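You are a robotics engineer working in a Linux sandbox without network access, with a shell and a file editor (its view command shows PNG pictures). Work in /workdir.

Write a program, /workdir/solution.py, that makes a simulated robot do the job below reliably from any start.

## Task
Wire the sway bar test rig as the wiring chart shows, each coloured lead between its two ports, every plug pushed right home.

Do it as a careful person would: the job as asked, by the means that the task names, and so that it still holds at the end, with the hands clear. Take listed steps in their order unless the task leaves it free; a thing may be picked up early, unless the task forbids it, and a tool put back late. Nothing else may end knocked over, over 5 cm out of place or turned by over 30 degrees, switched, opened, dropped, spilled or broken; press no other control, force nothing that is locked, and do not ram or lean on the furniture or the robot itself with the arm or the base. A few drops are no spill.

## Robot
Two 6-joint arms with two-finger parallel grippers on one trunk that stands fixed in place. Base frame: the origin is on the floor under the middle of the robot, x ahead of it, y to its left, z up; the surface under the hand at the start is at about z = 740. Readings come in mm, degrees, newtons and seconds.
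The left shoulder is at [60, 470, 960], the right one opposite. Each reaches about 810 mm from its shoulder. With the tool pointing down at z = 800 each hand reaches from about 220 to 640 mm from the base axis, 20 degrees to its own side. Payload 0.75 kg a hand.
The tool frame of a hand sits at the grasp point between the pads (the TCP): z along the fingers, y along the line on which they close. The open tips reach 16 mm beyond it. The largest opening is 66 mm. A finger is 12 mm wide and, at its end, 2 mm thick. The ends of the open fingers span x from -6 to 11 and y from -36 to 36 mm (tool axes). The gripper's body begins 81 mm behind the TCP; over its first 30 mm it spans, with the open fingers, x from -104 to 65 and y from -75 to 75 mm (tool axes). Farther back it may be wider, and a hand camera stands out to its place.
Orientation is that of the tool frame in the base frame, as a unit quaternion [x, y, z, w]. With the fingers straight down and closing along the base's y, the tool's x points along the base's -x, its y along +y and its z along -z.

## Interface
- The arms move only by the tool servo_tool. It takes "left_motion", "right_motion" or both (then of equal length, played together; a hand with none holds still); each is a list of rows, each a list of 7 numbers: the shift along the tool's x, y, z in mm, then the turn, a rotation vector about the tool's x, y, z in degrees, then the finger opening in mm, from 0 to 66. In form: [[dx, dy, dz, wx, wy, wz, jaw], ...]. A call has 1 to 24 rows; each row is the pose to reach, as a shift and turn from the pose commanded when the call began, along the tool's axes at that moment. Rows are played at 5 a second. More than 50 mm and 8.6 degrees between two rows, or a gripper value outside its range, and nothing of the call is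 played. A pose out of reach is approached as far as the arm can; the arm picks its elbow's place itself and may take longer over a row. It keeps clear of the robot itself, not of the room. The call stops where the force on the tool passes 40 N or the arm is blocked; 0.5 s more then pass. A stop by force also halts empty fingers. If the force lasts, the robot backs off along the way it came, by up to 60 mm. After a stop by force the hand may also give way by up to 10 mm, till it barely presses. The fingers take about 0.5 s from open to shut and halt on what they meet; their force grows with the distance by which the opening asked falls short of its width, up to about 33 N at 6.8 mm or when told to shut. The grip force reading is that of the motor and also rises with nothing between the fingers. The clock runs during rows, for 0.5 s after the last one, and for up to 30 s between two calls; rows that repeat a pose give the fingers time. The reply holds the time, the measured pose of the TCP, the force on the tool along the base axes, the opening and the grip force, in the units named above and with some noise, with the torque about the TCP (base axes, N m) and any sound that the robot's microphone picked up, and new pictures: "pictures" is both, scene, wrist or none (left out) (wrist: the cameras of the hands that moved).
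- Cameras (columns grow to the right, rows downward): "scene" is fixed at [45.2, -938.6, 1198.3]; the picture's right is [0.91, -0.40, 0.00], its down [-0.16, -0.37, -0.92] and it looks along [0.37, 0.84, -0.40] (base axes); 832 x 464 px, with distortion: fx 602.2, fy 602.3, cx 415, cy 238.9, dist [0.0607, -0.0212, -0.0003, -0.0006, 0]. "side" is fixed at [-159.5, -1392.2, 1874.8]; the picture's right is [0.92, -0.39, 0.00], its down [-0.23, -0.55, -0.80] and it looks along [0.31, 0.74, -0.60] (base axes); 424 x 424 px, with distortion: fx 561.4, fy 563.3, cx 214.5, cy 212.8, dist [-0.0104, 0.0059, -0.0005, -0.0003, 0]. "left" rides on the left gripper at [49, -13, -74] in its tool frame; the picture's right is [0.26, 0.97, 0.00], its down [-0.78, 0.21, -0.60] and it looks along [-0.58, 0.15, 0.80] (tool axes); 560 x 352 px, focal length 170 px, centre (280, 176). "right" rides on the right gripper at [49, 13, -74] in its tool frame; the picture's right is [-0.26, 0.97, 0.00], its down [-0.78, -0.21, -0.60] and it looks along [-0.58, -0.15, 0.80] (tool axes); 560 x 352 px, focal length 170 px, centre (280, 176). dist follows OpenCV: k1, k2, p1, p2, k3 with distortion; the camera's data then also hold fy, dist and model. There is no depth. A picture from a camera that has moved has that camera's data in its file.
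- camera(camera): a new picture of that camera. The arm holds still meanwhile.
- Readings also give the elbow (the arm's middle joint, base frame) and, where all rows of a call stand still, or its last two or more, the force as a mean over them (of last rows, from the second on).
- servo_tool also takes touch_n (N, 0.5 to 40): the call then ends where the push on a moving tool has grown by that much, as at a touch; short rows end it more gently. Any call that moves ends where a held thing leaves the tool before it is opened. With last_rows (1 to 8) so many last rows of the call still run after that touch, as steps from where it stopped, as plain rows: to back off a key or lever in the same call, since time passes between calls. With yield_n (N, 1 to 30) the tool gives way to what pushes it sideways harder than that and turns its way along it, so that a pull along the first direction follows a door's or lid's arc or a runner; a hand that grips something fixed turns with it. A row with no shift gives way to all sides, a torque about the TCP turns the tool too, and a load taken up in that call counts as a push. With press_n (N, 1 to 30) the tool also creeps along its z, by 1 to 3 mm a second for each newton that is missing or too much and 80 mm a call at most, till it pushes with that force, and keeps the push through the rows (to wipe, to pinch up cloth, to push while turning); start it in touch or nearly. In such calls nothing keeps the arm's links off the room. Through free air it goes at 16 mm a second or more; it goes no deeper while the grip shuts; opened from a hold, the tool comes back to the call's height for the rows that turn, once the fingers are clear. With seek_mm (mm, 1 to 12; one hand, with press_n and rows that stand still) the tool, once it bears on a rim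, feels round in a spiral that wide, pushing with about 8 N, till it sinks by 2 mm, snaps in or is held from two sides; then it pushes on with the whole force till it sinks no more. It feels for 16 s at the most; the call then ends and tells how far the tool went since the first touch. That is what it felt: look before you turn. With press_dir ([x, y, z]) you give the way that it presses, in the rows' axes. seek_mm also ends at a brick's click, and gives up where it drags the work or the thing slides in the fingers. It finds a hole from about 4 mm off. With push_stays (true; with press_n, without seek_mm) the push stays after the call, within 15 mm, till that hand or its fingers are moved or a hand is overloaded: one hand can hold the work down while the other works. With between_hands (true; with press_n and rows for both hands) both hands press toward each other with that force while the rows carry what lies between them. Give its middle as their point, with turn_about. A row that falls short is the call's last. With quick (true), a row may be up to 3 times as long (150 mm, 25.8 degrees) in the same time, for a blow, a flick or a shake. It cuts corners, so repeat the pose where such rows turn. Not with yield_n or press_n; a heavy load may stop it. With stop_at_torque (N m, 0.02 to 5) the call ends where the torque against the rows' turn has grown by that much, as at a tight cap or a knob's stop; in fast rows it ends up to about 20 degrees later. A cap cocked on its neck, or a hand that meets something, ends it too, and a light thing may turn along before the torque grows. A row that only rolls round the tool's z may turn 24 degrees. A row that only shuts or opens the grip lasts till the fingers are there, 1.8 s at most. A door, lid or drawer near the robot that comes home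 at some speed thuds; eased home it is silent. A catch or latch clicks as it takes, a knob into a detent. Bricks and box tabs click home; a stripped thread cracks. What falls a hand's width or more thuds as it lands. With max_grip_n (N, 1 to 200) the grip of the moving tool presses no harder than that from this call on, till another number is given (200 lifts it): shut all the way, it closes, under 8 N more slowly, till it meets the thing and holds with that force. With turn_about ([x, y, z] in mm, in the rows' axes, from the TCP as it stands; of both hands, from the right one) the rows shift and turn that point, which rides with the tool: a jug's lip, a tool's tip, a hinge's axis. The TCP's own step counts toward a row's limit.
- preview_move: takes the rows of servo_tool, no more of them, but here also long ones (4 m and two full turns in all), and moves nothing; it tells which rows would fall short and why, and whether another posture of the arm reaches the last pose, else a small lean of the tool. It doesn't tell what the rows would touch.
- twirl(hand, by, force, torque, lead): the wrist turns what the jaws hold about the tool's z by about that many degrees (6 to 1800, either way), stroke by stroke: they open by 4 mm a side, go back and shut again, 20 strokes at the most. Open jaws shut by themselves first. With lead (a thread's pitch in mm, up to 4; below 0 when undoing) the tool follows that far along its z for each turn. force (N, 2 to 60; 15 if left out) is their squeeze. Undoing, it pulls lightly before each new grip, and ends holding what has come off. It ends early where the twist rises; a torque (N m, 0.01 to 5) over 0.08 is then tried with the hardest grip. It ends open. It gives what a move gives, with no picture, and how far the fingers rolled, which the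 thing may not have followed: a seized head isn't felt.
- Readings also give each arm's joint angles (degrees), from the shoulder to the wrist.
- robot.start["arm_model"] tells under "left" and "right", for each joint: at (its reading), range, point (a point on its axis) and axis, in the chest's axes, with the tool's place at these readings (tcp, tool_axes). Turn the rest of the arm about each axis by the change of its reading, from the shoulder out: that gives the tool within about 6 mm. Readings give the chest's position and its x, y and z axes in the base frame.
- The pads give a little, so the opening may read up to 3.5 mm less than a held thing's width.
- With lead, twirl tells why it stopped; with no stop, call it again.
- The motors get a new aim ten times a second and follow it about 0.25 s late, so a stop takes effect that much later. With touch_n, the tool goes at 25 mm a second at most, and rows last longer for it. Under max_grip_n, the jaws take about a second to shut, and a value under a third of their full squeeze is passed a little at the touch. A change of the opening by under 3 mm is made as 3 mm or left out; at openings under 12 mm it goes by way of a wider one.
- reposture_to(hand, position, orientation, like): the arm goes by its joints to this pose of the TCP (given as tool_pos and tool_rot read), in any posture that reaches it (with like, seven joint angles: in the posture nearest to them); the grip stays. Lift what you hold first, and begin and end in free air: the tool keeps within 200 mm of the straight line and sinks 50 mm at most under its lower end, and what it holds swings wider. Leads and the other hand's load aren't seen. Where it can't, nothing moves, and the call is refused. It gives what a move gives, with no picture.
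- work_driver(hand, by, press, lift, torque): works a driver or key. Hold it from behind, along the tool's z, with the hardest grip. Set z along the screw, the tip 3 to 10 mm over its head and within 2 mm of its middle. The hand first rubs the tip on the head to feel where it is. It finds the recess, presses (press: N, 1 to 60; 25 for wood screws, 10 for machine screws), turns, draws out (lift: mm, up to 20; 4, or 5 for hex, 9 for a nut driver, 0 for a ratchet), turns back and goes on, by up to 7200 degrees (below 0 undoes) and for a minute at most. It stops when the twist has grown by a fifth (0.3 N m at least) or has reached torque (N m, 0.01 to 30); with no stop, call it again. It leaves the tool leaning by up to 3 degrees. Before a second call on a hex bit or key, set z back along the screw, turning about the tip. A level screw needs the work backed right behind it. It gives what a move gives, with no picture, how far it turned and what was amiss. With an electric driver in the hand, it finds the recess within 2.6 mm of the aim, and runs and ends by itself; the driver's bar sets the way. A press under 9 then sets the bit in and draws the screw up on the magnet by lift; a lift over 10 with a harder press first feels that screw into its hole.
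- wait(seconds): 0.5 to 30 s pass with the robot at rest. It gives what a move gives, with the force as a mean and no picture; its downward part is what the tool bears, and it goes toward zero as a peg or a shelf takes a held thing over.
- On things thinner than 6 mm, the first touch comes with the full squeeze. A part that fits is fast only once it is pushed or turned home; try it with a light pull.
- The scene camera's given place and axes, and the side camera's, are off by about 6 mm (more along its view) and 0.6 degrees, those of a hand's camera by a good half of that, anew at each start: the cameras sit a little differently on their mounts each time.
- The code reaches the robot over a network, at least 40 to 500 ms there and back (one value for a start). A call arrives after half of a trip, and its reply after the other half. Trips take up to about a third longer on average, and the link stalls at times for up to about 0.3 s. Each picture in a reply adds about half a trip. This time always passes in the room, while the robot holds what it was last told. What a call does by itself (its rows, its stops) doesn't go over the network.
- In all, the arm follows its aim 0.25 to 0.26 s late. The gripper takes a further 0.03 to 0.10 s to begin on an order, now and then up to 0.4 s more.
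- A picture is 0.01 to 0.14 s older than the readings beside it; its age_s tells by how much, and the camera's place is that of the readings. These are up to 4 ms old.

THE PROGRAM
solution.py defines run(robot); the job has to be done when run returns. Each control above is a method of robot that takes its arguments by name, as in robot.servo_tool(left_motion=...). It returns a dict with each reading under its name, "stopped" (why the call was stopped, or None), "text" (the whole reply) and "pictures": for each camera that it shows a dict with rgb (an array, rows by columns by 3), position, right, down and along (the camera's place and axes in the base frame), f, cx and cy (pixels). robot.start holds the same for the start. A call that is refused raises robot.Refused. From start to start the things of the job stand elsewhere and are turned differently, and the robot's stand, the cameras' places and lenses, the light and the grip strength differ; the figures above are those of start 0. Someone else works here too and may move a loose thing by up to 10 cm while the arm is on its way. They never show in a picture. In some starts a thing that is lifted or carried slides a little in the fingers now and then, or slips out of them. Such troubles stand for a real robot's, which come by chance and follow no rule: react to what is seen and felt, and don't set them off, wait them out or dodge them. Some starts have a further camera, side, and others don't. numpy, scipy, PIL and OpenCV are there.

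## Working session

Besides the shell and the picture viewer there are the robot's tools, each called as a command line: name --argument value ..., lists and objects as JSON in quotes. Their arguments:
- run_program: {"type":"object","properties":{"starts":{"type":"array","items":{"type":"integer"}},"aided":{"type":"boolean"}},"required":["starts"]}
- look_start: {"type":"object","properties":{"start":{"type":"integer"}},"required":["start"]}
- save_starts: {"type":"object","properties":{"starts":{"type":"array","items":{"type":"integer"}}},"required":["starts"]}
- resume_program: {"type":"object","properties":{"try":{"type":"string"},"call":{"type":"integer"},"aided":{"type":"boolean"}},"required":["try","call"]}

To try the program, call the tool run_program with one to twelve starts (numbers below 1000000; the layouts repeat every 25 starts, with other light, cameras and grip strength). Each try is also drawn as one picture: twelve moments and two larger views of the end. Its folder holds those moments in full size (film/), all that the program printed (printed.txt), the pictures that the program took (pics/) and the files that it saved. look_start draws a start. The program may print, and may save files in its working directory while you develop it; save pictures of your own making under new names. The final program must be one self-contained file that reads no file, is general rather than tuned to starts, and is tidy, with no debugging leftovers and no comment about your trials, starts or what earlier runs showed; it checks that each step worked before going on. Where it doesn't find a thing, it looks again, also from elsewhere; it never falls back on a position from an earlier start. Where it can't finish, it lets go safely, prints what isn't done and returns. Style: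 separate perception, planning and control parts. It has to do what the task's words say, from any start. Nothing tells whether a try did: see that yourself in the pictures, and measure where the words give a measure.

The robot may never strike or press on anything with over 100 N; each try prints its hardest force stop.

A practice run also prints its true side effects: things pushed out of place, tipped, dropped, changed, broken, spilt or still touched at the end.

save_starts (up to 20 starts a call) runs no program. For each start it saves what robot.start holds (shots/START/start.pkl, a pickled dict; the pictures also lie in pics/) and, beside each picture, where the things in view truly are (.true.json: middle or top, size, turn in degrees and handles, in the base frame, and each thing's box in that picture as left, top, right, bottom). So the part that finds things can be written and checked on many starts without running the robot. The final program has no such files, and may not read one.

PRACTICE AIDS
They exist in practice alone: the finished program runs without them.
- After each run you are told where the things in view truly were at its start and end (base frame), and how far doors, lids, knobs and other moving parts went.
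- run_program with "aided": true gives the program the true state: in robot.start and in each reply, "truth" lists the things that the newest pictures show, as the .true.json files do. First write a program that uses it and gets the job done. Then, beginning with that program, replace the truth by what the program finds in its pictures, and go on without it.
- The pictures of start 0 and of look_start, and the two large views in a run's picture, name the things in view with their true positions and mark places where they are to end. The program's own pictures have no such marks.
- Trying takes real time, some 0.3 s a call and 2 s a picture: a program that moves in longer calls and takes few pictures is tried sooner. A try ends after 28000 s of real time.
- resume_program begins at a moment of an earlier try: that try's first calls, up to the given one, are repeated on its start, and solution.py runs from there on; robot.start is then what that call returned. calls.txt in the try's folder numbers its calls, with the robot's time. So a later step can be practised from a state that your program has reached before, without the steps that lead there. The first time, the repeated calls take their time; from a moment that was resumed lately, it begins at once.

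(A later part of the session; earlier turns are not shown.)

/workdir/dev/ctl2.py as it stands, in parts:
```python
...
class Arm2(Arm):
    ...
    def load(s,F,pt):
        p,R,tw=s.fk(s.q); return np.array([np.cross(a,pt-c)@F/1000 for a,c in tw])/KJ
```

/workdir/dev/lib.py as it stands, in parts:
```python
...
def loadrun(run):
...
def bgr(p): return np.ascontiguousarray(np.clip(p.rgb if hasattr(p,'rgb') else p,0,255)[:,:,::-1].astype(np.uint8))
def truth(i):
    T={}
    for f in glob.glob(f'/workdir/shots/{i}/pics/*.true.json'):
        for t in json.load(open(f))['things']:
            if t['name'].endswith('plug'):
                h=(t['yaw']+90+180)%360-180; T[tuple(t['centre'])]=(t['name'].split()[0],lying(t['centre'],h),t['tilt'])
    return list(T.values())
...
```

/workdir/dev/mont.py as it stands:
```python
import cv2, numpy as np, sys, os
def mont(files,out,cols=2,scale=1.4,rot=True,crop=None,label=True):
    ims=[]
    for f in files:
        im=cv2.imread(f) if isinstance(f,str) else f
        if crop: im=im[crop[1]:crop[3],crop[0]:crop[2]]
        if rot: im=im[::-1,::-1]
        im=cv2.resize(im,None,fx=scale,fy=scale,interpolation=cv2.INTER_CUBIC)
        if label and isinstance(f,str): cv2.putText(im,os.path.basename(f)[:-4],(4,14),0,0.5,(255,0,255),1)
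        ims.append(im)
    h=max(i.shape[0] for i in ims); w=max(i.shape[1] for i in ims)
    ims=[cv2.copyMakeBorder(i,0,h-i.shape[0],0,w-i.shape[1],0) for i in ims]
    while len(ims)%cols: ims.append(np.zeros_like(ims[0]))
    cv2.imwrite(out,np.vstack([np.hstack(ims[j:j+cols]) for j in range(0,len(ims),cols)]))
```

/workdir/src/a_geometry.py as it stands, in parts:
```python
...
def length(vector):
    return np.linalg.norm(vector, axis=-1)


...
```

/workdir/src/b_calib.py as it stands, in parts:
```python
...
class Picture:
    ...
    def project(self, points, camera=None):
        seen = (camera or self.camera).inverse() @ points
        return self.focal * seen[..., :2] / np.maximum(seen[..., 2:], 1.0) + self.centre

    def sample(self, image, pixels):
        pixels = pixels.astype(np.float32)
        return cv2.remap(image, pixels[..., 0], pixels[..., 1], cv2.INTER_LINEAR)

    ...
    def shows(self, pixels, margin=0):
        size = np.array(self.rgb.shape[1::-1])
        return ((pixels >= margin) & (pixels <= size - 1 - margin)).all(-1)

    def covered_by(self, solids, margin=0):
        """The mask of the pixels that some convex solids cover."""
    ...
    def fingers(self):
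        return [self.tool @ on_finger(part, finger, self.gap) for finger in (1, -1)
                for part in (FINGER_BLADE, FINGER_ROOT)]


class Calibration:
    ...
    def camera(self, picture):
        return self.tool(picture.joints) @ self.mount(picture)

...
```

```bash
cd /workdir && cat dev/x_push.py dev/lib.py dev/show.py dev/edge.py dev/f1.py
```

```text
def xpush(arm, mouth, held, force, dz=0, dy=0, dither=None, rebase=False, lead='dir'):
    tip = mouth.inverse() @ arm.tool @ held @ (PIN_TIP * X) - PIN_TIP * X
    sg = np.sign(force)
    goal = mouth @ Pose((tip[0] + sg, tip[1] * rebase + dy, tip[2] * rebase + dz))
    cal = arm.calibration
    q = cal.joints(goal @ held.inverse(), arm.joints); q2 = cal.joints(goal @ Pose(5 * sg * X) @ held.inverse(), arm.joints)
    wind = arm.kinematics.torques(arm.joints, force * mouth.R[:, 0], goal @ (PIN_TIP * X)) / JOINT_STIFFNESS
    ld = arm.lead[(q2 > q).astype(int), range(6)] if lead == 'dir' else arm.lead.mean(0)
    cmds = [q + ld + wind]
    if dither is not None:
        for s in (1, -1):
            d = s * np.array(dither, float)
            cmds += [cal.joints(goal @ Pose(PIN_TIP * X) @ Pose(d[:3], turn(d[3:])) @ Pose(-PIN_TIP * X) @ held.inverse(), arm.joints) + ld + wind] * 2
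        cmds.append(cmds[0])
    ok = arm._play(cmds, stride=8, hold=2)
    return ok, mouth.inverse() @ arm.tool @ held @ (PIN_TIP * X) - PIN_TIP * X

def run(robot):
    job = Job(robot); job.calibrate(); bench = job.bench
    bench.wiring = 'red yellow red white black green yellow black white blue green blue'.split()
    arm = job.arms[1]
    bench.update(bench.view(job.look_at(arm, np.array([440, -300.]), 130)))
    plug = max((p for p in bench.loose if p.colour == 'green'), key=lambda p: p.pose.p[1])
    held = job.pick(arm, plug) @ Pose(2.5 * X)
    mouth = at_socket(bench.rig, 7, 0, 0)
    job.carry(arm, (mouth @ Pose(-70 * X) @ held.inverse()).shifted(15 * Z))
    for name, kw in (('A', {}), ('z-1.5', dict(dz=-1.5)), ('z+1.5', dict(dz=1.5)), ('dithZ', dict(dither=(0, 0, 3, 0, 0, 0))), ('dithY', dict(dither=(0, 6, 0, 0, 0, 0))),
                     ('pitch', dict(dither=(0, 0, 0, 0, 3, 0))), ('rebase', dict(rebase=True)), ('A', {})):
        bring_in(arm, mouth, held); arm.snapped = False; out = []
        for force in range(6, 33, 2):
            ok, tip = xpush(arm, mouth, held, force, **kw); out.append('%d:%.1f' % (force, tip[0]))
            if arm.snapped or not ok: break
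        dbg('RES', name, ' '.join(out), tip, 'SNAP' * arm.snapped, np.array(SPY.log[-1][2]['right_ft_force']))
        arm.relax()
        if name == 'A': arm.look()
        for force in range(6, 37, 3):
            ok, tip = xpush(arm, mouth, held, -force)
            if tip[0] < 3 or not ok: break
        dbg('  pull', force, tip)
        arm.travel(mouth @ Pose(-30 * X) @ held.inverse(), stride=15)
import pickle,glob,json,time,sys,os
exec(''.join(open(f).read() for f in sorted(glob.glob('/workdir/src/[a-f]_*.py'))),globals())
from mont import mont
np.set_printoptions(suppress=True,precision=2,linewidth=200)
def loadrun(run):
    d=sorted(glob.glob(f'/workdir/runs/{run}*'))[0]; log=pickle.load(open(d+'/log.pkl','rb')); st=log[0][2]
    files=[f for f in sorted(glob.glob(d+'/pics/*.png')) if '/000_' not in f]
    kin={s:Kinematics(st['arm_model'][s],Pose(st['chest position'])) for s in SIDES}
    p,h,v=pickle.load(open(d+'/cal.pkl','rb'))[:3]; cal={s:Calibration(kin[s],v[s]) for s in SIDES}; P=[]
    for i,(name,kw,r) in enumerate(log[1:]):
        if 'left_tool_pos' in r: last=r
        for s,data in r['pictures'].items():
            r=last
            f=files.pop(0); assert s in f
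            tool=Pose(r[s+'_tool_pos'],Rotation.from_quat(r[s+'_tool_rot']).as_matrix())
            q=kin[s].inverse(tool,np.array(r[s+'_joint angles'])[REAL_JOINTS])
            pic=cal[s].place(Picture(dict(data,rgb=cv2.imread(f)[:,:,::-1]),tool,q,r[s+'_finger_gap'])); pic.side=s; pic.file=f; pic.call=i+1; P.append(pic)
    return P,lying(p,h),cal,log
def bgr(p): return np.ascontiguousarray(np.clip(p.rgb if hasattr(p,'rgb') else p,0,255)[:,:,::-1].astype(np.uint8))
def truth(i):
    T={}
    for f in glob.glob(f'/workdir/shots/{i}/pics/*.true.json'):
        for t in json.load(open(f))['things']:
            if t['name'].endswith('plug'):
                h=(t['yaw']+90+180)%360-180; T[tuple(t['centre'])]=(t['name'].split()[0],lying(t['centre'],h),t['tilt'])
    return list(T.values())
RUNS=[(i,'011_start%d'%i if i!=1 else None) for i in (0,2,4,5,6,7,8,10,11)]+[(3,'010_start3')]
COL=dict(red=(0,0,255),yellow=(0,255,255),green=(0,200,0),blue=(255,0,0),white=(255,255,255),black=(0,0,0))
def seg(v):
    im=np.full(v.hidden.shape+(3,),(90,120,150),np.float32); im[v.hidden]=(150,100,150)
    for c,s in v.shares.items(): im=im*(1-s[...,None])+s[...,None]*COL[c]
    return im.astype(np.uint8)
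def draw(im,p,pose,k=1,col=(255,0,255),parts=None):
    for part in parts or (PLUG_BODY,PLUG_BOOT,PLUG_PIN): cv2.polylines(im,[cv2.convexHull((((p.project(pose@part)+.5)*k-.5)*16).astype(np.int32))],True,col,1,cv2.LINE_AA,4)
def dbg(*a): pass
def events(run):
    d=sorted(glob.glob(f'/workdir/runs/{run}'))[0]
    return [(int(l.split()[0]),l.split()[1],l) for l in open(d+'/dbg.txt') if l.split() and l.split()[0].isdigit()]
def crop(im,p,pose,k=6,r=(45,55),over=True,parts=None):
    c=np.rint(p.project(pose.p)).astype(int); big=cv2.resize(im,None,fx=k,fy=k,interpolation=cv2.INTER_CUBIC)
    if over: draw(big,p,pose,k,parts=parts)
    big=cv2.copyMakeBorder(big,600,600,600,600,0)
    return big[600+k*(c[1]-r[1]):600+k*(c[1]+r[1]),600+k*(c[0]-r[0]):600+k*(c[0]+r[0])]
import sys,glob,re
for run in sys.argv[1:]:
    d=sorted(glob.glob(f'/workdir/runs/{run}'))[0]; print('==',run); out=[]; L=open(d+'/dbg.txt').read().split('\n')
    for i,l in enumerate(L):
        l=re.sub(r'\[ +','[',re.sub(r' +',' ',l))
        w=l.split()
        if len(w)<2: continue
        if w[1]=='creep' and 'creep' in L[i+1]: continue
        if w[1]=='push' and 'push' in L[i+1]: continue
        if w[1] in('plug','down','gap','held','creep','push','seated') and out: out[-1]+=' | '+' '.join(w[1:])
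        else: out.append(l)
    print('\n'.join(out))
def find_edges(picture, pose, hidden, reach, parts=None):
    """Points of a plug's outline (in its frame), their normals in the picture, and the pixels where the edge truly is."""
    parts = parts or (PLUG_BODY, PLUG_BOOT, PLUG_CORD, PLUG_PIN)
    hulls = [part[cv2.convexHull(picture.project(pose @ part).astype(np.float32), returnPoints=False)[:, 0]] for part in parts]
    points, normals = [], []
    for hull in hulls[:2]:
        others = [picture.project(pose @ other).astype(np.float32) for other in hulls[:3] if other is not hull]
        for start, end in zip(hull, np.roll(hull, -1, axis=0)):
            first, last = picture.project(pose @ np.array([start, end]))
            for share in np.arange(1.5, length(last - first) - 1, 1.5) / length(last - first):
                pixel = first + share * (last - first)
                if all(cv2.pointPolygonTest(other, pixel.tolist(), True) < -2 for other in others):
                    points.append(start + share * (end - start))
                    normals.append(unit(last - first)[::-1] * [1, -1])
    points, normals, offsets = np.reshape(points, (-1, 3)), np.reshape(normals, (-1, 2)), np.arange(-reach - 1.5, reach + 1.6, 0.25)
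    pixels = picture.project(pose @ points)
    lines = pixels[:, None] + offsets[:, None] * normals[:, None]
    rise = length(ndimage.gaussian_filter1d(picture.sample(cv2.GaussianBlur(picture.rgb**2.2/150**1.2/2, (0, 0), 0.6), lines), 2, axis=1, order=1))
    peak = (rise * np.exp(-0.5 * (offsets / reach) ** 2)).argmax(1)
    weight = rise ** 4 * (abs(offsets - offsets[peak, None]) <= 1.5)
    found = pixels + (weight @ offsets / (weight.sum(1) + 1e-9))[:, None] * normals
    good = (rise.max(1) > .3) & picture.shows(pixels, 6) & (picture.sample(np.float32(hidden), lines[:, 6:-6]).max(1) == 0)
    return points[good], normals[good], found[good]


def trace_plug(pictures, pose, spread):
    spread = np.array(spread, float)
    free, values = np.flatnonzero(spread), np.zeros(np.count_nonzero(spread))

    def moved(values):
        change = np.zeros(6)
        change[free] = values
        return pose @ Pose(change[:3], turn(change[3:]))

    for reach in (3, 2, 1.5):
        edges = [(picture, *find_edges(picture, moved(values), hidden, reach)) for picture, hidden in pictures]
        def misfit(values):
            return np.concatenate([((p.project(moved(values) @ points) - found) * normals).sum(1) for p, points, normals, found in edges] + [values / spread[free]])
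        values = least_squares(misfit, values, loss="soft_l1", f_scale=0.4, max_nfev=15).x
    return moved(values), edges, misfit(values)
from lib import *
exec(open('edge.py').read())
rows=[]; ims=[]
for run in ('012_start0','012_start4','012_start7','012_start9'):
    P,rig,cal,log=loadrun(run); byc={p.call:p for p in P}; done=set()
    for c,k,l in events(run):
        if k=='MOVE': col=l.split()[3]
        if k=='plug' and col not in done:
            done.add(col); p=byc[c]; p0=P[P.index(p)-1]; v=View(p,rig); f=find_plugs(v,col,rig)
            if not f: continue
            q=min(f,key=lambda q:length(q.pose.p-p.tool.p)); H=lambda p:(p,p.covered_by(p.fingers(),1))
            a,ea,ra=trace_plug([H(p)],q.pose,(5,5,0,0,0,10)); b,eb,rb=trace_plug([H(p0)],a,(5,5,0,0,0,10)); ab,_,rab=trace_plug([H(p),H(p0)],a,(5,5,5,0,10,10))
            pts=ea[0][1]; r=ra[:len(pts)]
            m=lambda s: np.median(r[s]) if s.any() else np.nan
            body=pts[:,0]>-16.01
            ch=a.inverse()@ab
            print(run[-1],'%6s'%col,'edge-mask',(q.pose.inverse()@a).p[:2],'hover-near',(a.inverse()@b).p[:2],'3d',ch.p,'%.1f'%turn_vector(ch.R)[1],'| res front %.2f rear %.2f sides %.2f boot %.2f rms %.2f n %d'%(m(pts[:,0]>10.4),m(body&(pts[:,0]<-14.4)),m((pts[:,0]>-14)&(pts[:,0]<10)),m(~body),np.sqrt(np.mean(r**2)),len(r)))
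            if run[-1] in '04' and col in('white','black','blue','yellow'):
                im=cv2.resize(bgr(p),None,fx=5,fy=5,interpolation=cv2.INTER_CUBIC); draw(im,p,a,5)
                for x in ea[0][3]: cv2.circle(im,np.rint((x+.5)*5-.5).astype(int).tolist(),1,(0,255,0),-1)
                cc=np.rint(p.project(a.p)*5).astype(int); ims.append(im[cc[1]-220:cc[1]+220,cc[0]-170:cc[0]+170])
mont(ims,'/workdir/pics/a.png',4,1)
```

```bash
cd /workdir && ls runs/012_start0 runs/012_start0/film | head -50; python3 dev/show.py 012_start0 | cut -c1-420
```

```text
runs/012_start0:
cal.pkl
calls.txt
dbg.txt
film
film.png
log.pkl
pics
printed.txt
solution.py

runs/012_start0/film:
00_0s.png
01_36s.png
02_74s.png
03_133s.png
04_184s.png
05_256s.png
06_355s.png
07_490s.png
08_635s.png
09_785s.png
10_919s.png
11_1034s.png
== 012_start0
15 rings [('l', 8), ('l', 9), ('l', 8), ('r', 10), ('r', 10), ('r', 10)] [543.1 -93.4 774.9] 0.87
44 rings [('l', 9), ('l', 10), ('l', 12), ('l', 7), ('l', 2), ('l', 5), ('l', 4), ('l', 5), ('l', 6), ('l', 10), ('r', 12), ('r', 12), ('r', 10), ('r', 3), ('r', 2), ('r', 5), ('r', 4), ('r', 4), ('r', 5), ('r', 9)] [541.7 -95.8 775.3] 0.66
44 rings [('l', 9), ('l', 10), ('l', 12), ('l', 7), ('l', 2), ('l', 5), ('l', 4), ('l', 5), ('l', 7), ('l', 10), ('r', 12), ('r', 12), ('r', 10), ('r', 6), ('r', 2), ('r', 5), ('r', 4), ('r', 4), ('r', 4), ('r', 9)] [541.8 -96.3 775.5] 0.67
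68 survey [('yellow', array([449., 252.]), 7, 0.97), ('yellow', array([455., 197.]), 6, 0.97), ('red', array([414., 93.]), 24, 0.94), ('red', array([437., 42.]), 24, 0.93), ('green', array([480., -278.]), 18, 0.88), ('white', array([406., -28.]), 16, 0.87), ('green', array([499., -331.]), 17, 0.87), ('blue', array([516., -432.]), 25, 0.82), ('white', array([426., -77.]), 5, 0.8), ('blue', array([541., -482.]), 23, 0.
68 MOVE left yellow [448.6 251.9 747.5] 1 True 0.44 | plug [445.7 250.7 747.5] 6.31 moved [-3.3 -0.9 0. ] 0.94 grip [-7.4 -0. 10.8] 26 0.00 | down err [0.9 -1.4 -1. ] 0.60 | gap 12.90 | held [4.2 -0.5 -1.5] [0. -8.7 -0.4] tip [3.9 -0.6 2.7] 0.89 332.54 roll 0 | creep 1 [-2.2 -1. -0.3] | push 32 [8.4 0.7 1.7] | seated 1 8.05 [-8. 0.3 0. ] 0.97 376.63 | seated 1 7.98 [-8. 0.3 0. ] 0.96 375.88 | down err [0.4 -1.8 0.1] 
125 MOVE left red [414.1 92.7 747.5] 2 True 0.66 | plug [412.4 91.1 747.5] 25.59 moved [-1.8 -0.2 0. ] 0.95 grip [-7.4 0. 10.8] 26 0.00 | down err [-0.3 -1.4 0.4] -0.31 | gap 12.90 | held [3.3 -0.1 -2.3] [0. -5.3 -0.3] tip [3.1 -0.3 0.3] 0.89 325.15 roll 0 | creep 1 [-0.3 0.5 0.7] | push 26 [9.6 1.5 1.7]
152 STOP stopped in row 4 (left hand): the arm was blocked; the commanded pose is now the measured one [] | push 29 [9.5 0.5 1.8] | seated 2 9.40 [-6.6 0.6 0. ] 0.91 254.83 | seated 2 9.67 [-6.3 0.5 0. ] 0.92 250.11 | down err [-0.8 0.7 -0.7] 0.96 | gap 12.90 | push 26 [10.9 1.3 -0.1]
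175 STOP stopped in row 3 (left hand): the arm was blocked; the commanded pose is now the measured one [] | push 29 [10.5 0.1 0. ] | seated 2 9.96 [-6. -0.1 0. ] 0.92 246.36 | seated 2 9.93 [-6.1 -0.1 0. ] 0.92 241.90 | down err [-2. 0.8 -0.6] 1.30 | gap 12.90 | push 26 [12.9 1.5 0.2] SNAP | seated 2 12.01 [-4. 0.6 0. ] 0.90 202.61
203 MOVE right green [499.1 -330.5 747.5] 10 True 1.12 | plug [498.6 -330.9 747.5] 19.17 moved [-1.6 -0.3 0. ] 0.95 grip [-7.4 0. 10.8] 26 0.00 | down err [-1.6 2.3 -0.8] 1.32 | gap 12.90 | held [2.7 -0. -2.2] [-0. -5.8 0.2] tip [2.6 0.1 0.6] 0.90 288.19 roll 0 | creep 3 [1.3 0. -1.2] | push 32 [8.1 1. 2.8] | seated 10 7.97 [-8. 0.3 0. ] 0.98 378.35 | seated 10 8.19 [-7.8 0.2 0. ] 0.98 365.07 | down err [-0. -0.9 0.1
284 MOVE right blue [516.2 -432.1 747.5] 11 True 0.50 | plug [515.4 -432.5 747.5] 25.99 moved [-1.5 -0.3 0. ] 0.94 grip [-7.4 0. 10.8] 26 0.01 | down err [1.6 1.1 0.2] -0.71 | gap 12.90 | held [2. 0.1 0.5] [-0. -3.7 0.8] tip [2. 0.5 2.3] 0.87 285.35 roll 0 | creep 1 [-1.1 0.1 -0.2] | push 32 [6.5 0.7 2.7]
314 SETBACK the pin missed the socket
325 MOVE right blue [453.3 -314.9 747.5] 11 True 0.92 | plug [452.2 -315.7 747.5] 34.50 moved [-1.8 -0.1 0. ] 0.95 grip [-7.4 0. 10.8] 26 0.00 | down err [-1.6 0.1 -0.3] 0.79 | gap 12.90 | held [2.9 0.1 -1.3] [-0. -5.4 0.6] tip [2.8 0.4 1.3] 0.89 299.39 roll 0 | creep 1 [-0.4 0.2 0.9] | push 17 [3.5 0.3 2.8]
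350 SETBACK the pin missed the socket
361 MOVE right black [490.6 -118.9 747.5] 7 True 1.27
365 SETBACK the black plug has moved
365 MOVE right black [490.7 -118.3 747.5] 7 True 1.02 | plug [490.3 -117.5 747.5] -18.24 moved [-0.9 0.8 0. ] 0.78 grip [-7.4 0. 10.8] 26 0.00 | down err [-2.5 -0.9 1. ] -0.13 | gap 12.90 | held [3.4 -0.1 -0.5] [-0. -6.3 0. ] tip [3.2 -0. 2.6] 0.75 193.30 roll 0 | creep 5 [3.6 0.3 0.5] | push 32 [10.1 1.4 1.6] | seated 7 7.60 [-8.4 0.6 0. ] 0.70 365.77 | seated 7 7.86 [-8.1 0.6 0. ] 0.71 371.07 | down err [-2.6 -1.5 
425 MOVE right white [405. -27.6 747.5] 8 True 1.51 | plug [404.2 -27.9 747.5] 14.15 moved [-1.5 0.4 0. ] 0.94 grip [-7.4 0. 10.8] 26 0.00 | down err [-5.1 -0.1 0.6] 1.21 | gap 12.90 | held [0.6 0. 2.5] [-0. -8.4 -0.1] tip [0.3 0. 6.6] 0.24 38.52 roll 0
436 SETBACK the plug has slid in the fingers
447 MOVE right blue [439.9 -317.6 747.5] 11 True 1.50 | plug [439.1 -317.9 747.5] 34.40 moved [-1.7 0. 0. ] 0.95 grip [-7.4 0. 10.8] 26 0.01 | down err [-0.2 0.3 -0.9] 0.88 | gap 12.90 | held [2.7 0.1 -0.9] [-0. -3.7 0.7] tip [2.7 0.4 0.9] 0.88 310.75 roll 0 | creep 5 [3.3 -0.2 0.4] | push 32 [8.1 0.8 2.2] | seated 11 7.96 [-8. 1.1 0. ] 0.99 377.10 | seated 11 7.97 [-8. 1. 0.] 0.99 356.20 | down err [-1.2 -1.1 -0.6] 
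551 MOVE left red [437.1 39.4 747.5] 0 True 1.64 | plug [436.6 39.3 747.5] 29.77 moved [-2.1 -0.6 0. ] 0.94 grip [-7.4 0. 10.8] 26 0.00 | down err [-3.4 1.5 0.4] 0.78 | gap 12.90 | held [4.3 -0.1 -3.9] [0. -6.7 0.1] tip [4.1 -0. -0.7] 0.89 308.74 roll 0
563 SETBACK the plug has slid in the fingers
574 MOVE right white [400.7 -267. 747.5] 3 True 2.13 | plug [400.2 -266.5 747.5] -45.97 moved [-0.6 0.3 0. ] 0.93 grip [-7.4 0. 10.8] 26 0.00 | down err [-0.7 1.8 0.2] 0.06 | gap 12.90 | held [-0.8 0.2 1.2] [-0. -7. 0.2] tip [-1. 0.3 4.6] 0.67 187.62 roll 22 | creep 1 [-2.2 -1.1 -3. ] | push 20 [9. 1.3 0.1]
600 STOP stopped in row 3 (right hand): the arm was blocked; the commanded pose is now the measured one [] | push 23 [8.6 -0. 0.5] | seated 3 4.63 [-11.4 -0.6 0. ] 0.84 192.14 | seated 3 3.92 [-12.1 -0.5 0. ] 0.85 194.87 | down err [-0.4 0.3 -0.6] 0.74 | gap 12.90 | push 23 [6.4 1. -0.5]
623 STOP stopped in row 4 (left hand): the arm was blocked; the commanded pose is now the measured one [] | push 26 [6.1 0.1 -0.2] | seated 3 4.40 [-11.6 0.3 0. ] 0.81 189.35 | seated 3 3.77 [-12.2 0.2 0. ] 0.83 219.47 | down err [8.1 6.3 8.6] -10.88 | gap 11.70 | push 23 [5.3 3.2 -1.3]
645 STOP stopped in row 4 (left hand): the arm was blocked; the commanded pose is now the measured one [] | push 26 [4.9 2.6 -1.2] | seated 3 4.27 [-11.7 0.5 0. ] 0.81 204.11 | seated 3 4.04 [-12. 0.5 0. ] 0.84 211.85 | down err [7. 6.4 7.8] -9.70 | gap 12.10 | push 23 [5.8 1.6 -1.8]
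667 STOP stopped in row 4 (left hand): the arm was blocked; the commanded pose is now the measured one [] | push 26 [5.5 0.7 -1.7] | seated 3 4.04 [-12. -0.1 0. ] 0.83 206.97
673 MOVE right green [472.6 -280.2 747.5] 5 True 1.32 | plug [472.4 -280.5 747.5] 8.71 moved [-1.5 -0.4 0. ] 0.95 grip [-7.4 0. 10.8] 26 0.00 | down err [-0.3 0.7 -0. ] 0.12 | gap 12.90 | held [2.2 0.1 -1.1] [-0. -4.8 0.5] tip [2.1 0.4 1.2] 0.89 260.42 roll 0 | creep 1 [-1.1 1.5 -0.5] | push 26 [9.1 1.1 2.2]
701 STOP stopped in row 3 (right hand): the arm was blocked; the commanded pose is now the measured one [] | push 29 [9.1 -0.4 2.4] | seated 5 9.76 [-6.2 -0.8 0. ] 0.92 236.79 | seated 5 9.64 [-6.4 -0.8 0. ] 0.93 233.43 | down err [2.6 -3.3 5.1] -5.68 | gap 12.90 | push 23 [14.5 1. 0.3] SNAP | seated 5 13.84 [-2.2 -0.6 0. ] 0.92 155.94
728 MOVE right blue [539.3 -482.2 747.5] 9 True 1.28 | plug [538.7 -481.8 747.5] 0.47 moved [-1.5 -0.3 0. ] 0.92 grip [-7.4 0. 10.8] 26 0.03 | down err [-0.1 3.5 0.6] -0.49 | gap 12.90 | held [1.5 0. 0.2] [-0. -4.3 0.7] tip [1.4 0.4 2.3] 0.87 253.09 roll 0 | creep 5 [3.6 0.4 0.1] | push 32 [9.2 0.8 2. ] | seated 9 9.76 [-6.2 0.5 0. ] 0.96 334.65
```

View /workdir/start0/pics/000_scene.png

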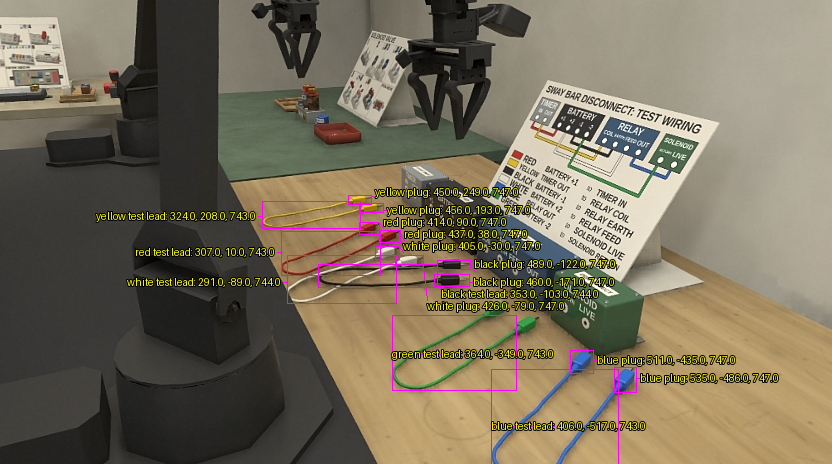

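View /workdir/runs/012_start0/film/11_1034s.png

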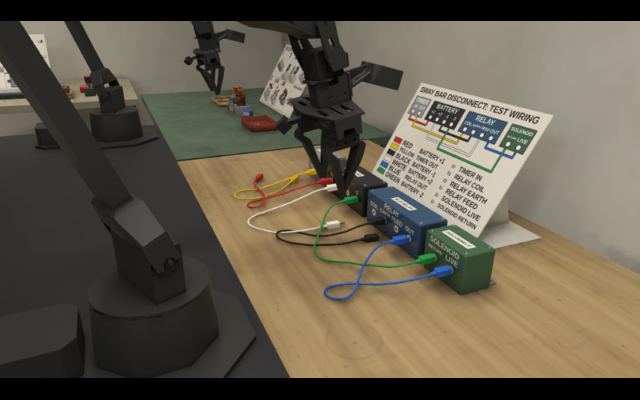

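```bash
cd /workdir && for r in 013_start0 013_start4 013_start9; do grep -E "RES|pull|STOP" runs/$r/dbg.txt | cut -c1-260; done; cat runs/012_start0/printed.txt; python3 - <<'E'
import pickle
log=pickle.load(open('/workdir/runs/013_start0/log.pkl','rb'))
for n,k,r in log:
    if 'snap' in r.get('text',''): print(r['text']); break
E
```

```text
72 RES A 6:0.6 8:1.0 10:5.1 12:9.2 14:10.8 16:11.5 18:15.3 [15.3  1.   1. ] SNAP [-17.6  -2.8  -2.1]
80   pull 21 [-32.4  28.9 -13.2]
101 RES z-1.5 6:4.7 8:5.3 10:8.8 12:9.0 14:9.0 16:9.1 18:9.2 20:9.6 22:9.9 24:10.8 26:16.0 [16.   1.4  0.2] SNAP [-26.8  -2.5  -2.5]
108   pull 21 [-31.1  29.9 -11.6]
128 RES z+1.5 6:1.2 8:1.2 10:1.1 12:1.2 14:1.3 16:1.5 18:1.5 20:1.8 22:9.1 24:11.8 26:15.6 [15.6  1.   2.1] SNAP [-25.   -1.4  -3. ]
135   pull 21 [-22.2  31.9  -5.5]
158 STOP stopped in row 6 (right hand): the force on the tool passed its limit at 41 N (the readings are from after the stop); the commanded pose is now the measured one []
158 RES dithZ 6:4.5 8:5.9 10:7.3 12:9.0 14:9.5 16:10.1 18:10.2 20:10.7 22:11.1 24:11.5 26:11.7 28:11.8 30:11.7 [11.7  0.1 -0.5]  [-3.4 -3.7  3.3]
164   pull 18 [-28.6  26.2 -11.8]
183 RES dithY 6:8.8 8:9.6 10:10.0 12:11.0 14:11.8 16:12.1 18:12.3 20:15.4 22:17.2 [17.2  1.1 -0.4] SNAP [-27.2  -4.4   4.7]
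191   pull 24 [-26.2  36.8  -6.3]
204 RES pitch 6:4.8 8:9.8 10:13.7 12:17.4 [17.4  0.6  0.7] SNAP [-11.3  -2.3  -3.6]
212   pull 24 [-35.2  35.4 -13.8]
233 RES rebase 6:4.4 8:5.9 10:8.7 12:10.9 14:11.1 16:11.3 18:11.6 20:12.0 22:12.1 24:12.8 26:17.4 [17.4  1.  -0. ] SNAP [-18.6  -0.3  -5.2]
241   pull 24 [-34.7  32.1 -16.1]
265 RES A 6:6.3 8:7.7 10:10.1 12:11.3 14:11.6 16:11.9 18:11.9 20:11.7 22:11.9 24:12.1 26:12.2 28:12.2 30:12.4 32:12.4 [12.4  1.7 -2.1]  [-37.8  -6.4   2.3]
271   pull 15 [-18.7  24.9  -7. ]
75 RES A 6:4.5 8:5.9 10:8.2 12:9.7 14:9.8 16:10.0 18:10.2 20:10.3 22:12.8 24:17.2 [17.2 -0.6  0.8] SNAP [-22.7  -4.   -2.3]
83   pull 21 [-28.   26.6 -12.4]
106 RES z-1.5 6:5.7 8:6.5 10:9.3 12:9.7 14:9.8 16:10.0 18:10.2 20:10.3 22:10.4 24:10.6 26:10.6 28:10.7 30:18.4 [18.4 -0.7  1.5] SNAP [-26.5  -1.3  -3.6]
114   pull 24 [-33.1  29.9 -15.3]
133 RES z+1.5 6:4.8 8:5.7 10:6.2 12:8.9 14:11.4 16:11.7 18:11.8 20:13.7 22:18.0 [18.  -0.5  0.6] SNAP [-16.6  -0.7  -5.2]
141   pull 24 [-33.1  29.3 -15.5]
160 RES dithZ 6:5.8 8:6.9 10:7.8 12:9.7 14:9.9 16:10.2 18:10.5 20:14.5 22:18.5 [18.5 -0.5  0.4] SNAP [-24.   -4.   -0.8]
168   pull 24 [-33.9  30.2 -15.9]
187 RES dithY 6:7.2 8:10.0 10:11.0 12:11.8 14:12.0 16:12.2 18:12.6 20:15.1 22:19.4 [19.4 -0.1 -0.2] SNAP [-23.7  -3.    5. ]
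195   pull 24 [-30.8  31.5 -13.9]
209 RES pitch 6:8.6 8:13.0 10:17.3 12:20.5 [20.5 -0.2 -0.3] SNAP [-15.6  -4.7   0.8]
216   pull 21 [-21.   29.9  -9.1]
236 RES rebase 6:5.1 8:5.7 10:9.4 12:13.2 14:14.0 16:14.2 18:15.3 20:16.3 22:17.0 24:21.2 [21.2 -0.1 -1.1] SNAP [-24.3  -3.5  -0.1]
243   pull 21 [-17.7  32.7  -6.3]
262 RES A 6:6.6 8:8.3 10:10.9 12:14.2 14:14.6 16:14.6 18:15.7 20:17.6 22:21.4 [21.4  0.1 -1.2] SNAP [-22.2  -2.8  -4.4]
270   pull 21 [-22.6  27.  -11.8]
68 RES A 6:2.0 8:6.9 10:11.5 12:16.0 [16.  -0.6  1.1] SNAP [-13.9  -3.3  -0.2]
76   pull 21 [-28.9  29.4 -10.8]
94 RES z-1.5 6:5.7 8:7.2 10:9.0 12:9.4 14:9.7 16:10.3 18:10.5 20:16.1 [16.1 -0.9  0.6] SNAP [-18.3  -4.1  -0.3]
101   pull 21 [-24.4  32.   -6.2]
119 RES z+1.5 6:2.9 8:3.2 10:4.8 12:7.2 14:9.6 16:11.0 18:11.5 20:15.2 [15.2 -0.7  0.4] SNAP [-13.6   1.3  -4.6]
126   pull 21 [-32.8  29.3 -13.4]
142 RES dithZ 6:3.8 8:6.2 10:9.9 12:10.3 14:11.0 16:13.0 18:16.3 [16.3 -0.8 -0. ] SNAP [-20.9  -4.4   2.9]
149   pull 21 [-32.9  25.3 -16. ]
164 RES dithY 6:9.7 8:10.7 10:12.4 12:13.3 14:16.7 [16.7 -0.5 -0.3] SNAP [-15.6  -2.3   3.6]
172   pull 24 [-36.9  32.  -15.8]
184 RES pitch 6:4.2 8:8.7 10:15.4 [15.4 -0.4  0.7] SNAP [-6.3  0.  -3.6]
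190   pull 18 [-24.6  27.5  -8.4]
205 RES rebase 6:7.9 8:10.8 10:12.3 12:14.5 14:16.1 [16.1 -0.7 -0.3] SNAP [-15.4  -2.4  -1.5]
212   pull 21 [ 2.8  1.6 -2.3]
229 RES A 6:5.2 8:6.5 10:9.9 12:10.1 14:11.5 16:12.8 18:16.1 [16.1 -0.7 -0.7] SNAP [-16.5  -1.4  -2.5]
237   pull 21 [-33.   29.  -14.5]
home [1, 2, 5, 7, 10, 11] filled [3, 9]
calls 766 clock 1034.0 real 1228 setbacks 5
clock: 115.8
left_tool_pos: [322.9, 372.9, 982.6]
left_tool_rot: [-0.016, 0.995, -0.037, 0.088]
left_ft_force: [1.2, -0.6, -1.1]
left_mean force: [0.64, -0.35, 0.27]
left_torque: [-0.01, -0.02, -0.01]
left_finger_gap: 65.9
left_grasp_force: 0.0
left_joint angles: [19.9, -19.8, 0.0, 126.0, 0.5, 62.9, 21.5]
left_elbow: [17.0, 485.9, 1262.0]
right_tool_pos: [520.1, -195.8, 783.8]
right_tool_rot: [0.051, 0.987, 0.009, 0.153]
right_ft_force: [-17.6, -2.8, -2.1]
right_mean force: [-17.59, -2.45, -1.97]
right_torque: [0.08, 0.14, 0.1]
right_finger_gap: 12.9
right_grasp_force: 33.3
right_joint angles: [34.4, 40.6, 0.0, 85.0, -15.1, 40.6, 50.6]
right_elbow: [258.0, -333.9, 1149.0]
right joints allow a turn about the tool's z of: [120.0, -220.0]
chest position: [-0.1, 0.2, 960.1]
chest axes: [[1.0, 0.0, 0.0002], [0.0, 1.0, 0.0], [-0.0002, 0.0, 1.0]]
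heard: snap
```

```bash
cd /workdir/dev && cat mont.py && cat > top.py <<'E'
from lib import *
def top(P,rig,xr=(250,600),yr=(-560,320),k=1.5,z=747):
    xs=np.arange(xr[1],xr[0],-1/k); ys=np.arange(yr[1],yr[0],-1/k)
    G=np.dstack([*np.meshgrid(xs,ys,indexing='ij'),np.full((len(xs),len(ys)),z)])
    out=np.zeros(G.shape,np.uint8)
    for p in P:
        px=p.project(G); off=p.camera.p-G
        ok=p.shows(px,3)&(length(off)<1.55*off[...,2])&(p.sample(np.float32(p.covered_by(p.fingers(),2)),px)==0)&(-off@p.camera.R[:,2]>0)&(off[...,2]>120)
        out[ok]=p.sample(bgr(p),px)[ok]
    return out
if __name__=='__main__':
    ims=[]
    for run in sys.argv[1:]:
        P,rig,cal,log=loadrun(run); ims.append(top(P[20:],rig,k=1.2))
    cv2.imwrite('/workdir/pics/a.png',np.vstack(ims))
E
python3 top.py 012_start4 012_start7 012_start9; python3 - <<'E'
from lib import *
for i in range(12):
    print(i,sorted([(c[0],int(p.p[0]),int(p.p[1]),int(p.heading)) for c,p,t in truth(i)],key=lambda a:-a[2]))
E
```

```text
import cv2, numpy as np, sys, os
def mont(files,out,cols=2,scale=1.4,rot=True,crop=None,label=True):
    ims=[]
    for f in files:
        im=cv2.imread(f) if isinstance(f,str) else f
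        if crop: im=im[crop[1]:crop[3],crop[0]:crop[2]]
        if rot: im=im[::-1,::-1]
        im=cv2.resize(im,None,fx=scale,fy=scale,interpolation=cv2.INTER_CUBIC)
        if label and isinstance(f,str): cv2.putText(im,os.path.basename(f)[:-4],(4,14),0,0.5,(255,0,255),1)
        ims.append(im)
    h=max(i.shape[0] for i in ims); w=max(i.shape[1] for i in ims)
    ims=[cv2.copyMakeBorder(i,0,h-i.shape[0],0,w-i.shape[1],0) for i in ims]
    while len(ims)%cols: ims.append(np.zeros_like(ims[0]))
    cv2.imwrite(out,np.vstack([np.hstack(ims[j:j+cols]) for j in range(0,len(ims),cols)]))
0 [('y', 450, 249, 6), ('y', 456, 193, 6), ('r', 414, 90, 25), ('r', 437, 38, 25), ('w', 405, -30, 18), ('w', 426, -79, 7), ('b', 489, -122, -19), ('b', 460, -171, -18), ('b', 511, -435, 25), ('b', 535, -486, 25)]
1 [('y', 525, 293, 0), ('y', 525, 237, 0), ('r', 420, 103, 3), ('r', 422, 47, 3), ('w', 404, -29, 20), ('w', 423, -81, 20), ('b', 485, -165, -3), ('b', 483, -221, -3), ('b', 440, -385, -14), ('b', 426, -439, -14)]
2 [('y', 434, 223, 29), ('y', 462, 175, 29), ('r', 443, 119, 16), ('r', 447, 66, 17), ('w', 417, 11, -4), ('w', 431, -22, 2), ('b', 464, -121, -37), ('b', 432, -166, -38), ('b', 477, -410, -1), ('b', 476, -466, -1)]
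3 [('y', 501, 293, -17), ('y', 485, 239, -17), ('r', 465, 86, 25), ('r', 489, 35, 25), ('w', 452, -38, 12), ('w', 464, -90, 10), ('b', 487, -160, -28), ('b', 459, -209, -28), ('b', 494, -408, -31), ('b', 462, -454, -37)]
4 [('y', 408, 238, 6), ('y', 414, 182, 6), ('r', 424, 114, -4), ('r', 409, 71, 1), ('w', 426, -4, -22), ('w', 405, -52, -25), ('b', 477, -132, -24), ('b', 454, -183, -24), ('b', 449, -388, -3), ('b', 446, -444, -3)]
5 [('y', 371, 224, 33), ('y', 391, 168, 29), ('r', 426, 123, -22), ('r', 394, 75, -22), ('w', 416, 2, -7), ('w', 406, -61, -3), ('b', 457, -144, -31), ('b', 425, -190, -37), ('b', 402, -385, -22), ('b', 381, -436, -22)]
6 [('y', 451, 206, -24), ('y', 428, 155, -24), ('r', 451, 92, 3), ('r', 450, 36, 0), ('w', 424, -3, -11), ('w', 429, -54, -8), ('b', 449, -153, 17), ('b', 466, -207, 17), ('b', 420, -415, 34), ('b', 451, -461, 34)]
7 [('y', 496, 284, 5), ('y', 501, 229, 5), ('r', 495, 131, -2), ('r', 493, 75, -2), ('w', 443, -41, 16), ('w', 462, -94, 14), ('b', 449, -164, -85), ('b', 438, -221, 26), ('b', 467, -393, 16), ('b', 483, -447, 16)]
8 [('y', 470, 256, 14), ('y', 494, 203, 20), ('r', 506, 127, -31), ('r', 469, 75, -29), ('w', 452, 17, 19), ('w', 470, -36, 19), ('b', 448, -109, 23), ('b', 470, -161, 23), ('b', 382, -364, 14), ('b', 408, -434, 10)]
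9 [('y', 461, 188, -17), ('y', 428, 168, -2), ('r', 505, 83, -25), ('r', 481, 32, -26), ('w', 505, -26, -14), ('w', 490, -80, -16), ('b', 501, -153, -1), ('b', 500, -209, -1), ('b', 463, -411, 7), ('b', 467, -467, 3)]
10 [('y', 443, 260, -25), ('y', 419, 210, -25), ('r', 432, 114, 22), ('r', 453, 62, 22), ('w', 497, -71, 18), ('w', 513, -124, 19), ('b', 420, -136, -25), ('b', 398, -190, -21), ('b', 466, -431, 35), ('b', 498, -477, 35)]
11 [('y', 428, 131, 0), ('r', 502, 81, 3), ('y', 428, 75, 0), ('r', 505, 25, 3), ('w', 417, 19, -12), ('w', 405, -36, -12), ('b', 446, -144, -35), ('b', 414, -190, -35), ('b', 508, -403, 25), ('b', 532, -453, 25)]
```

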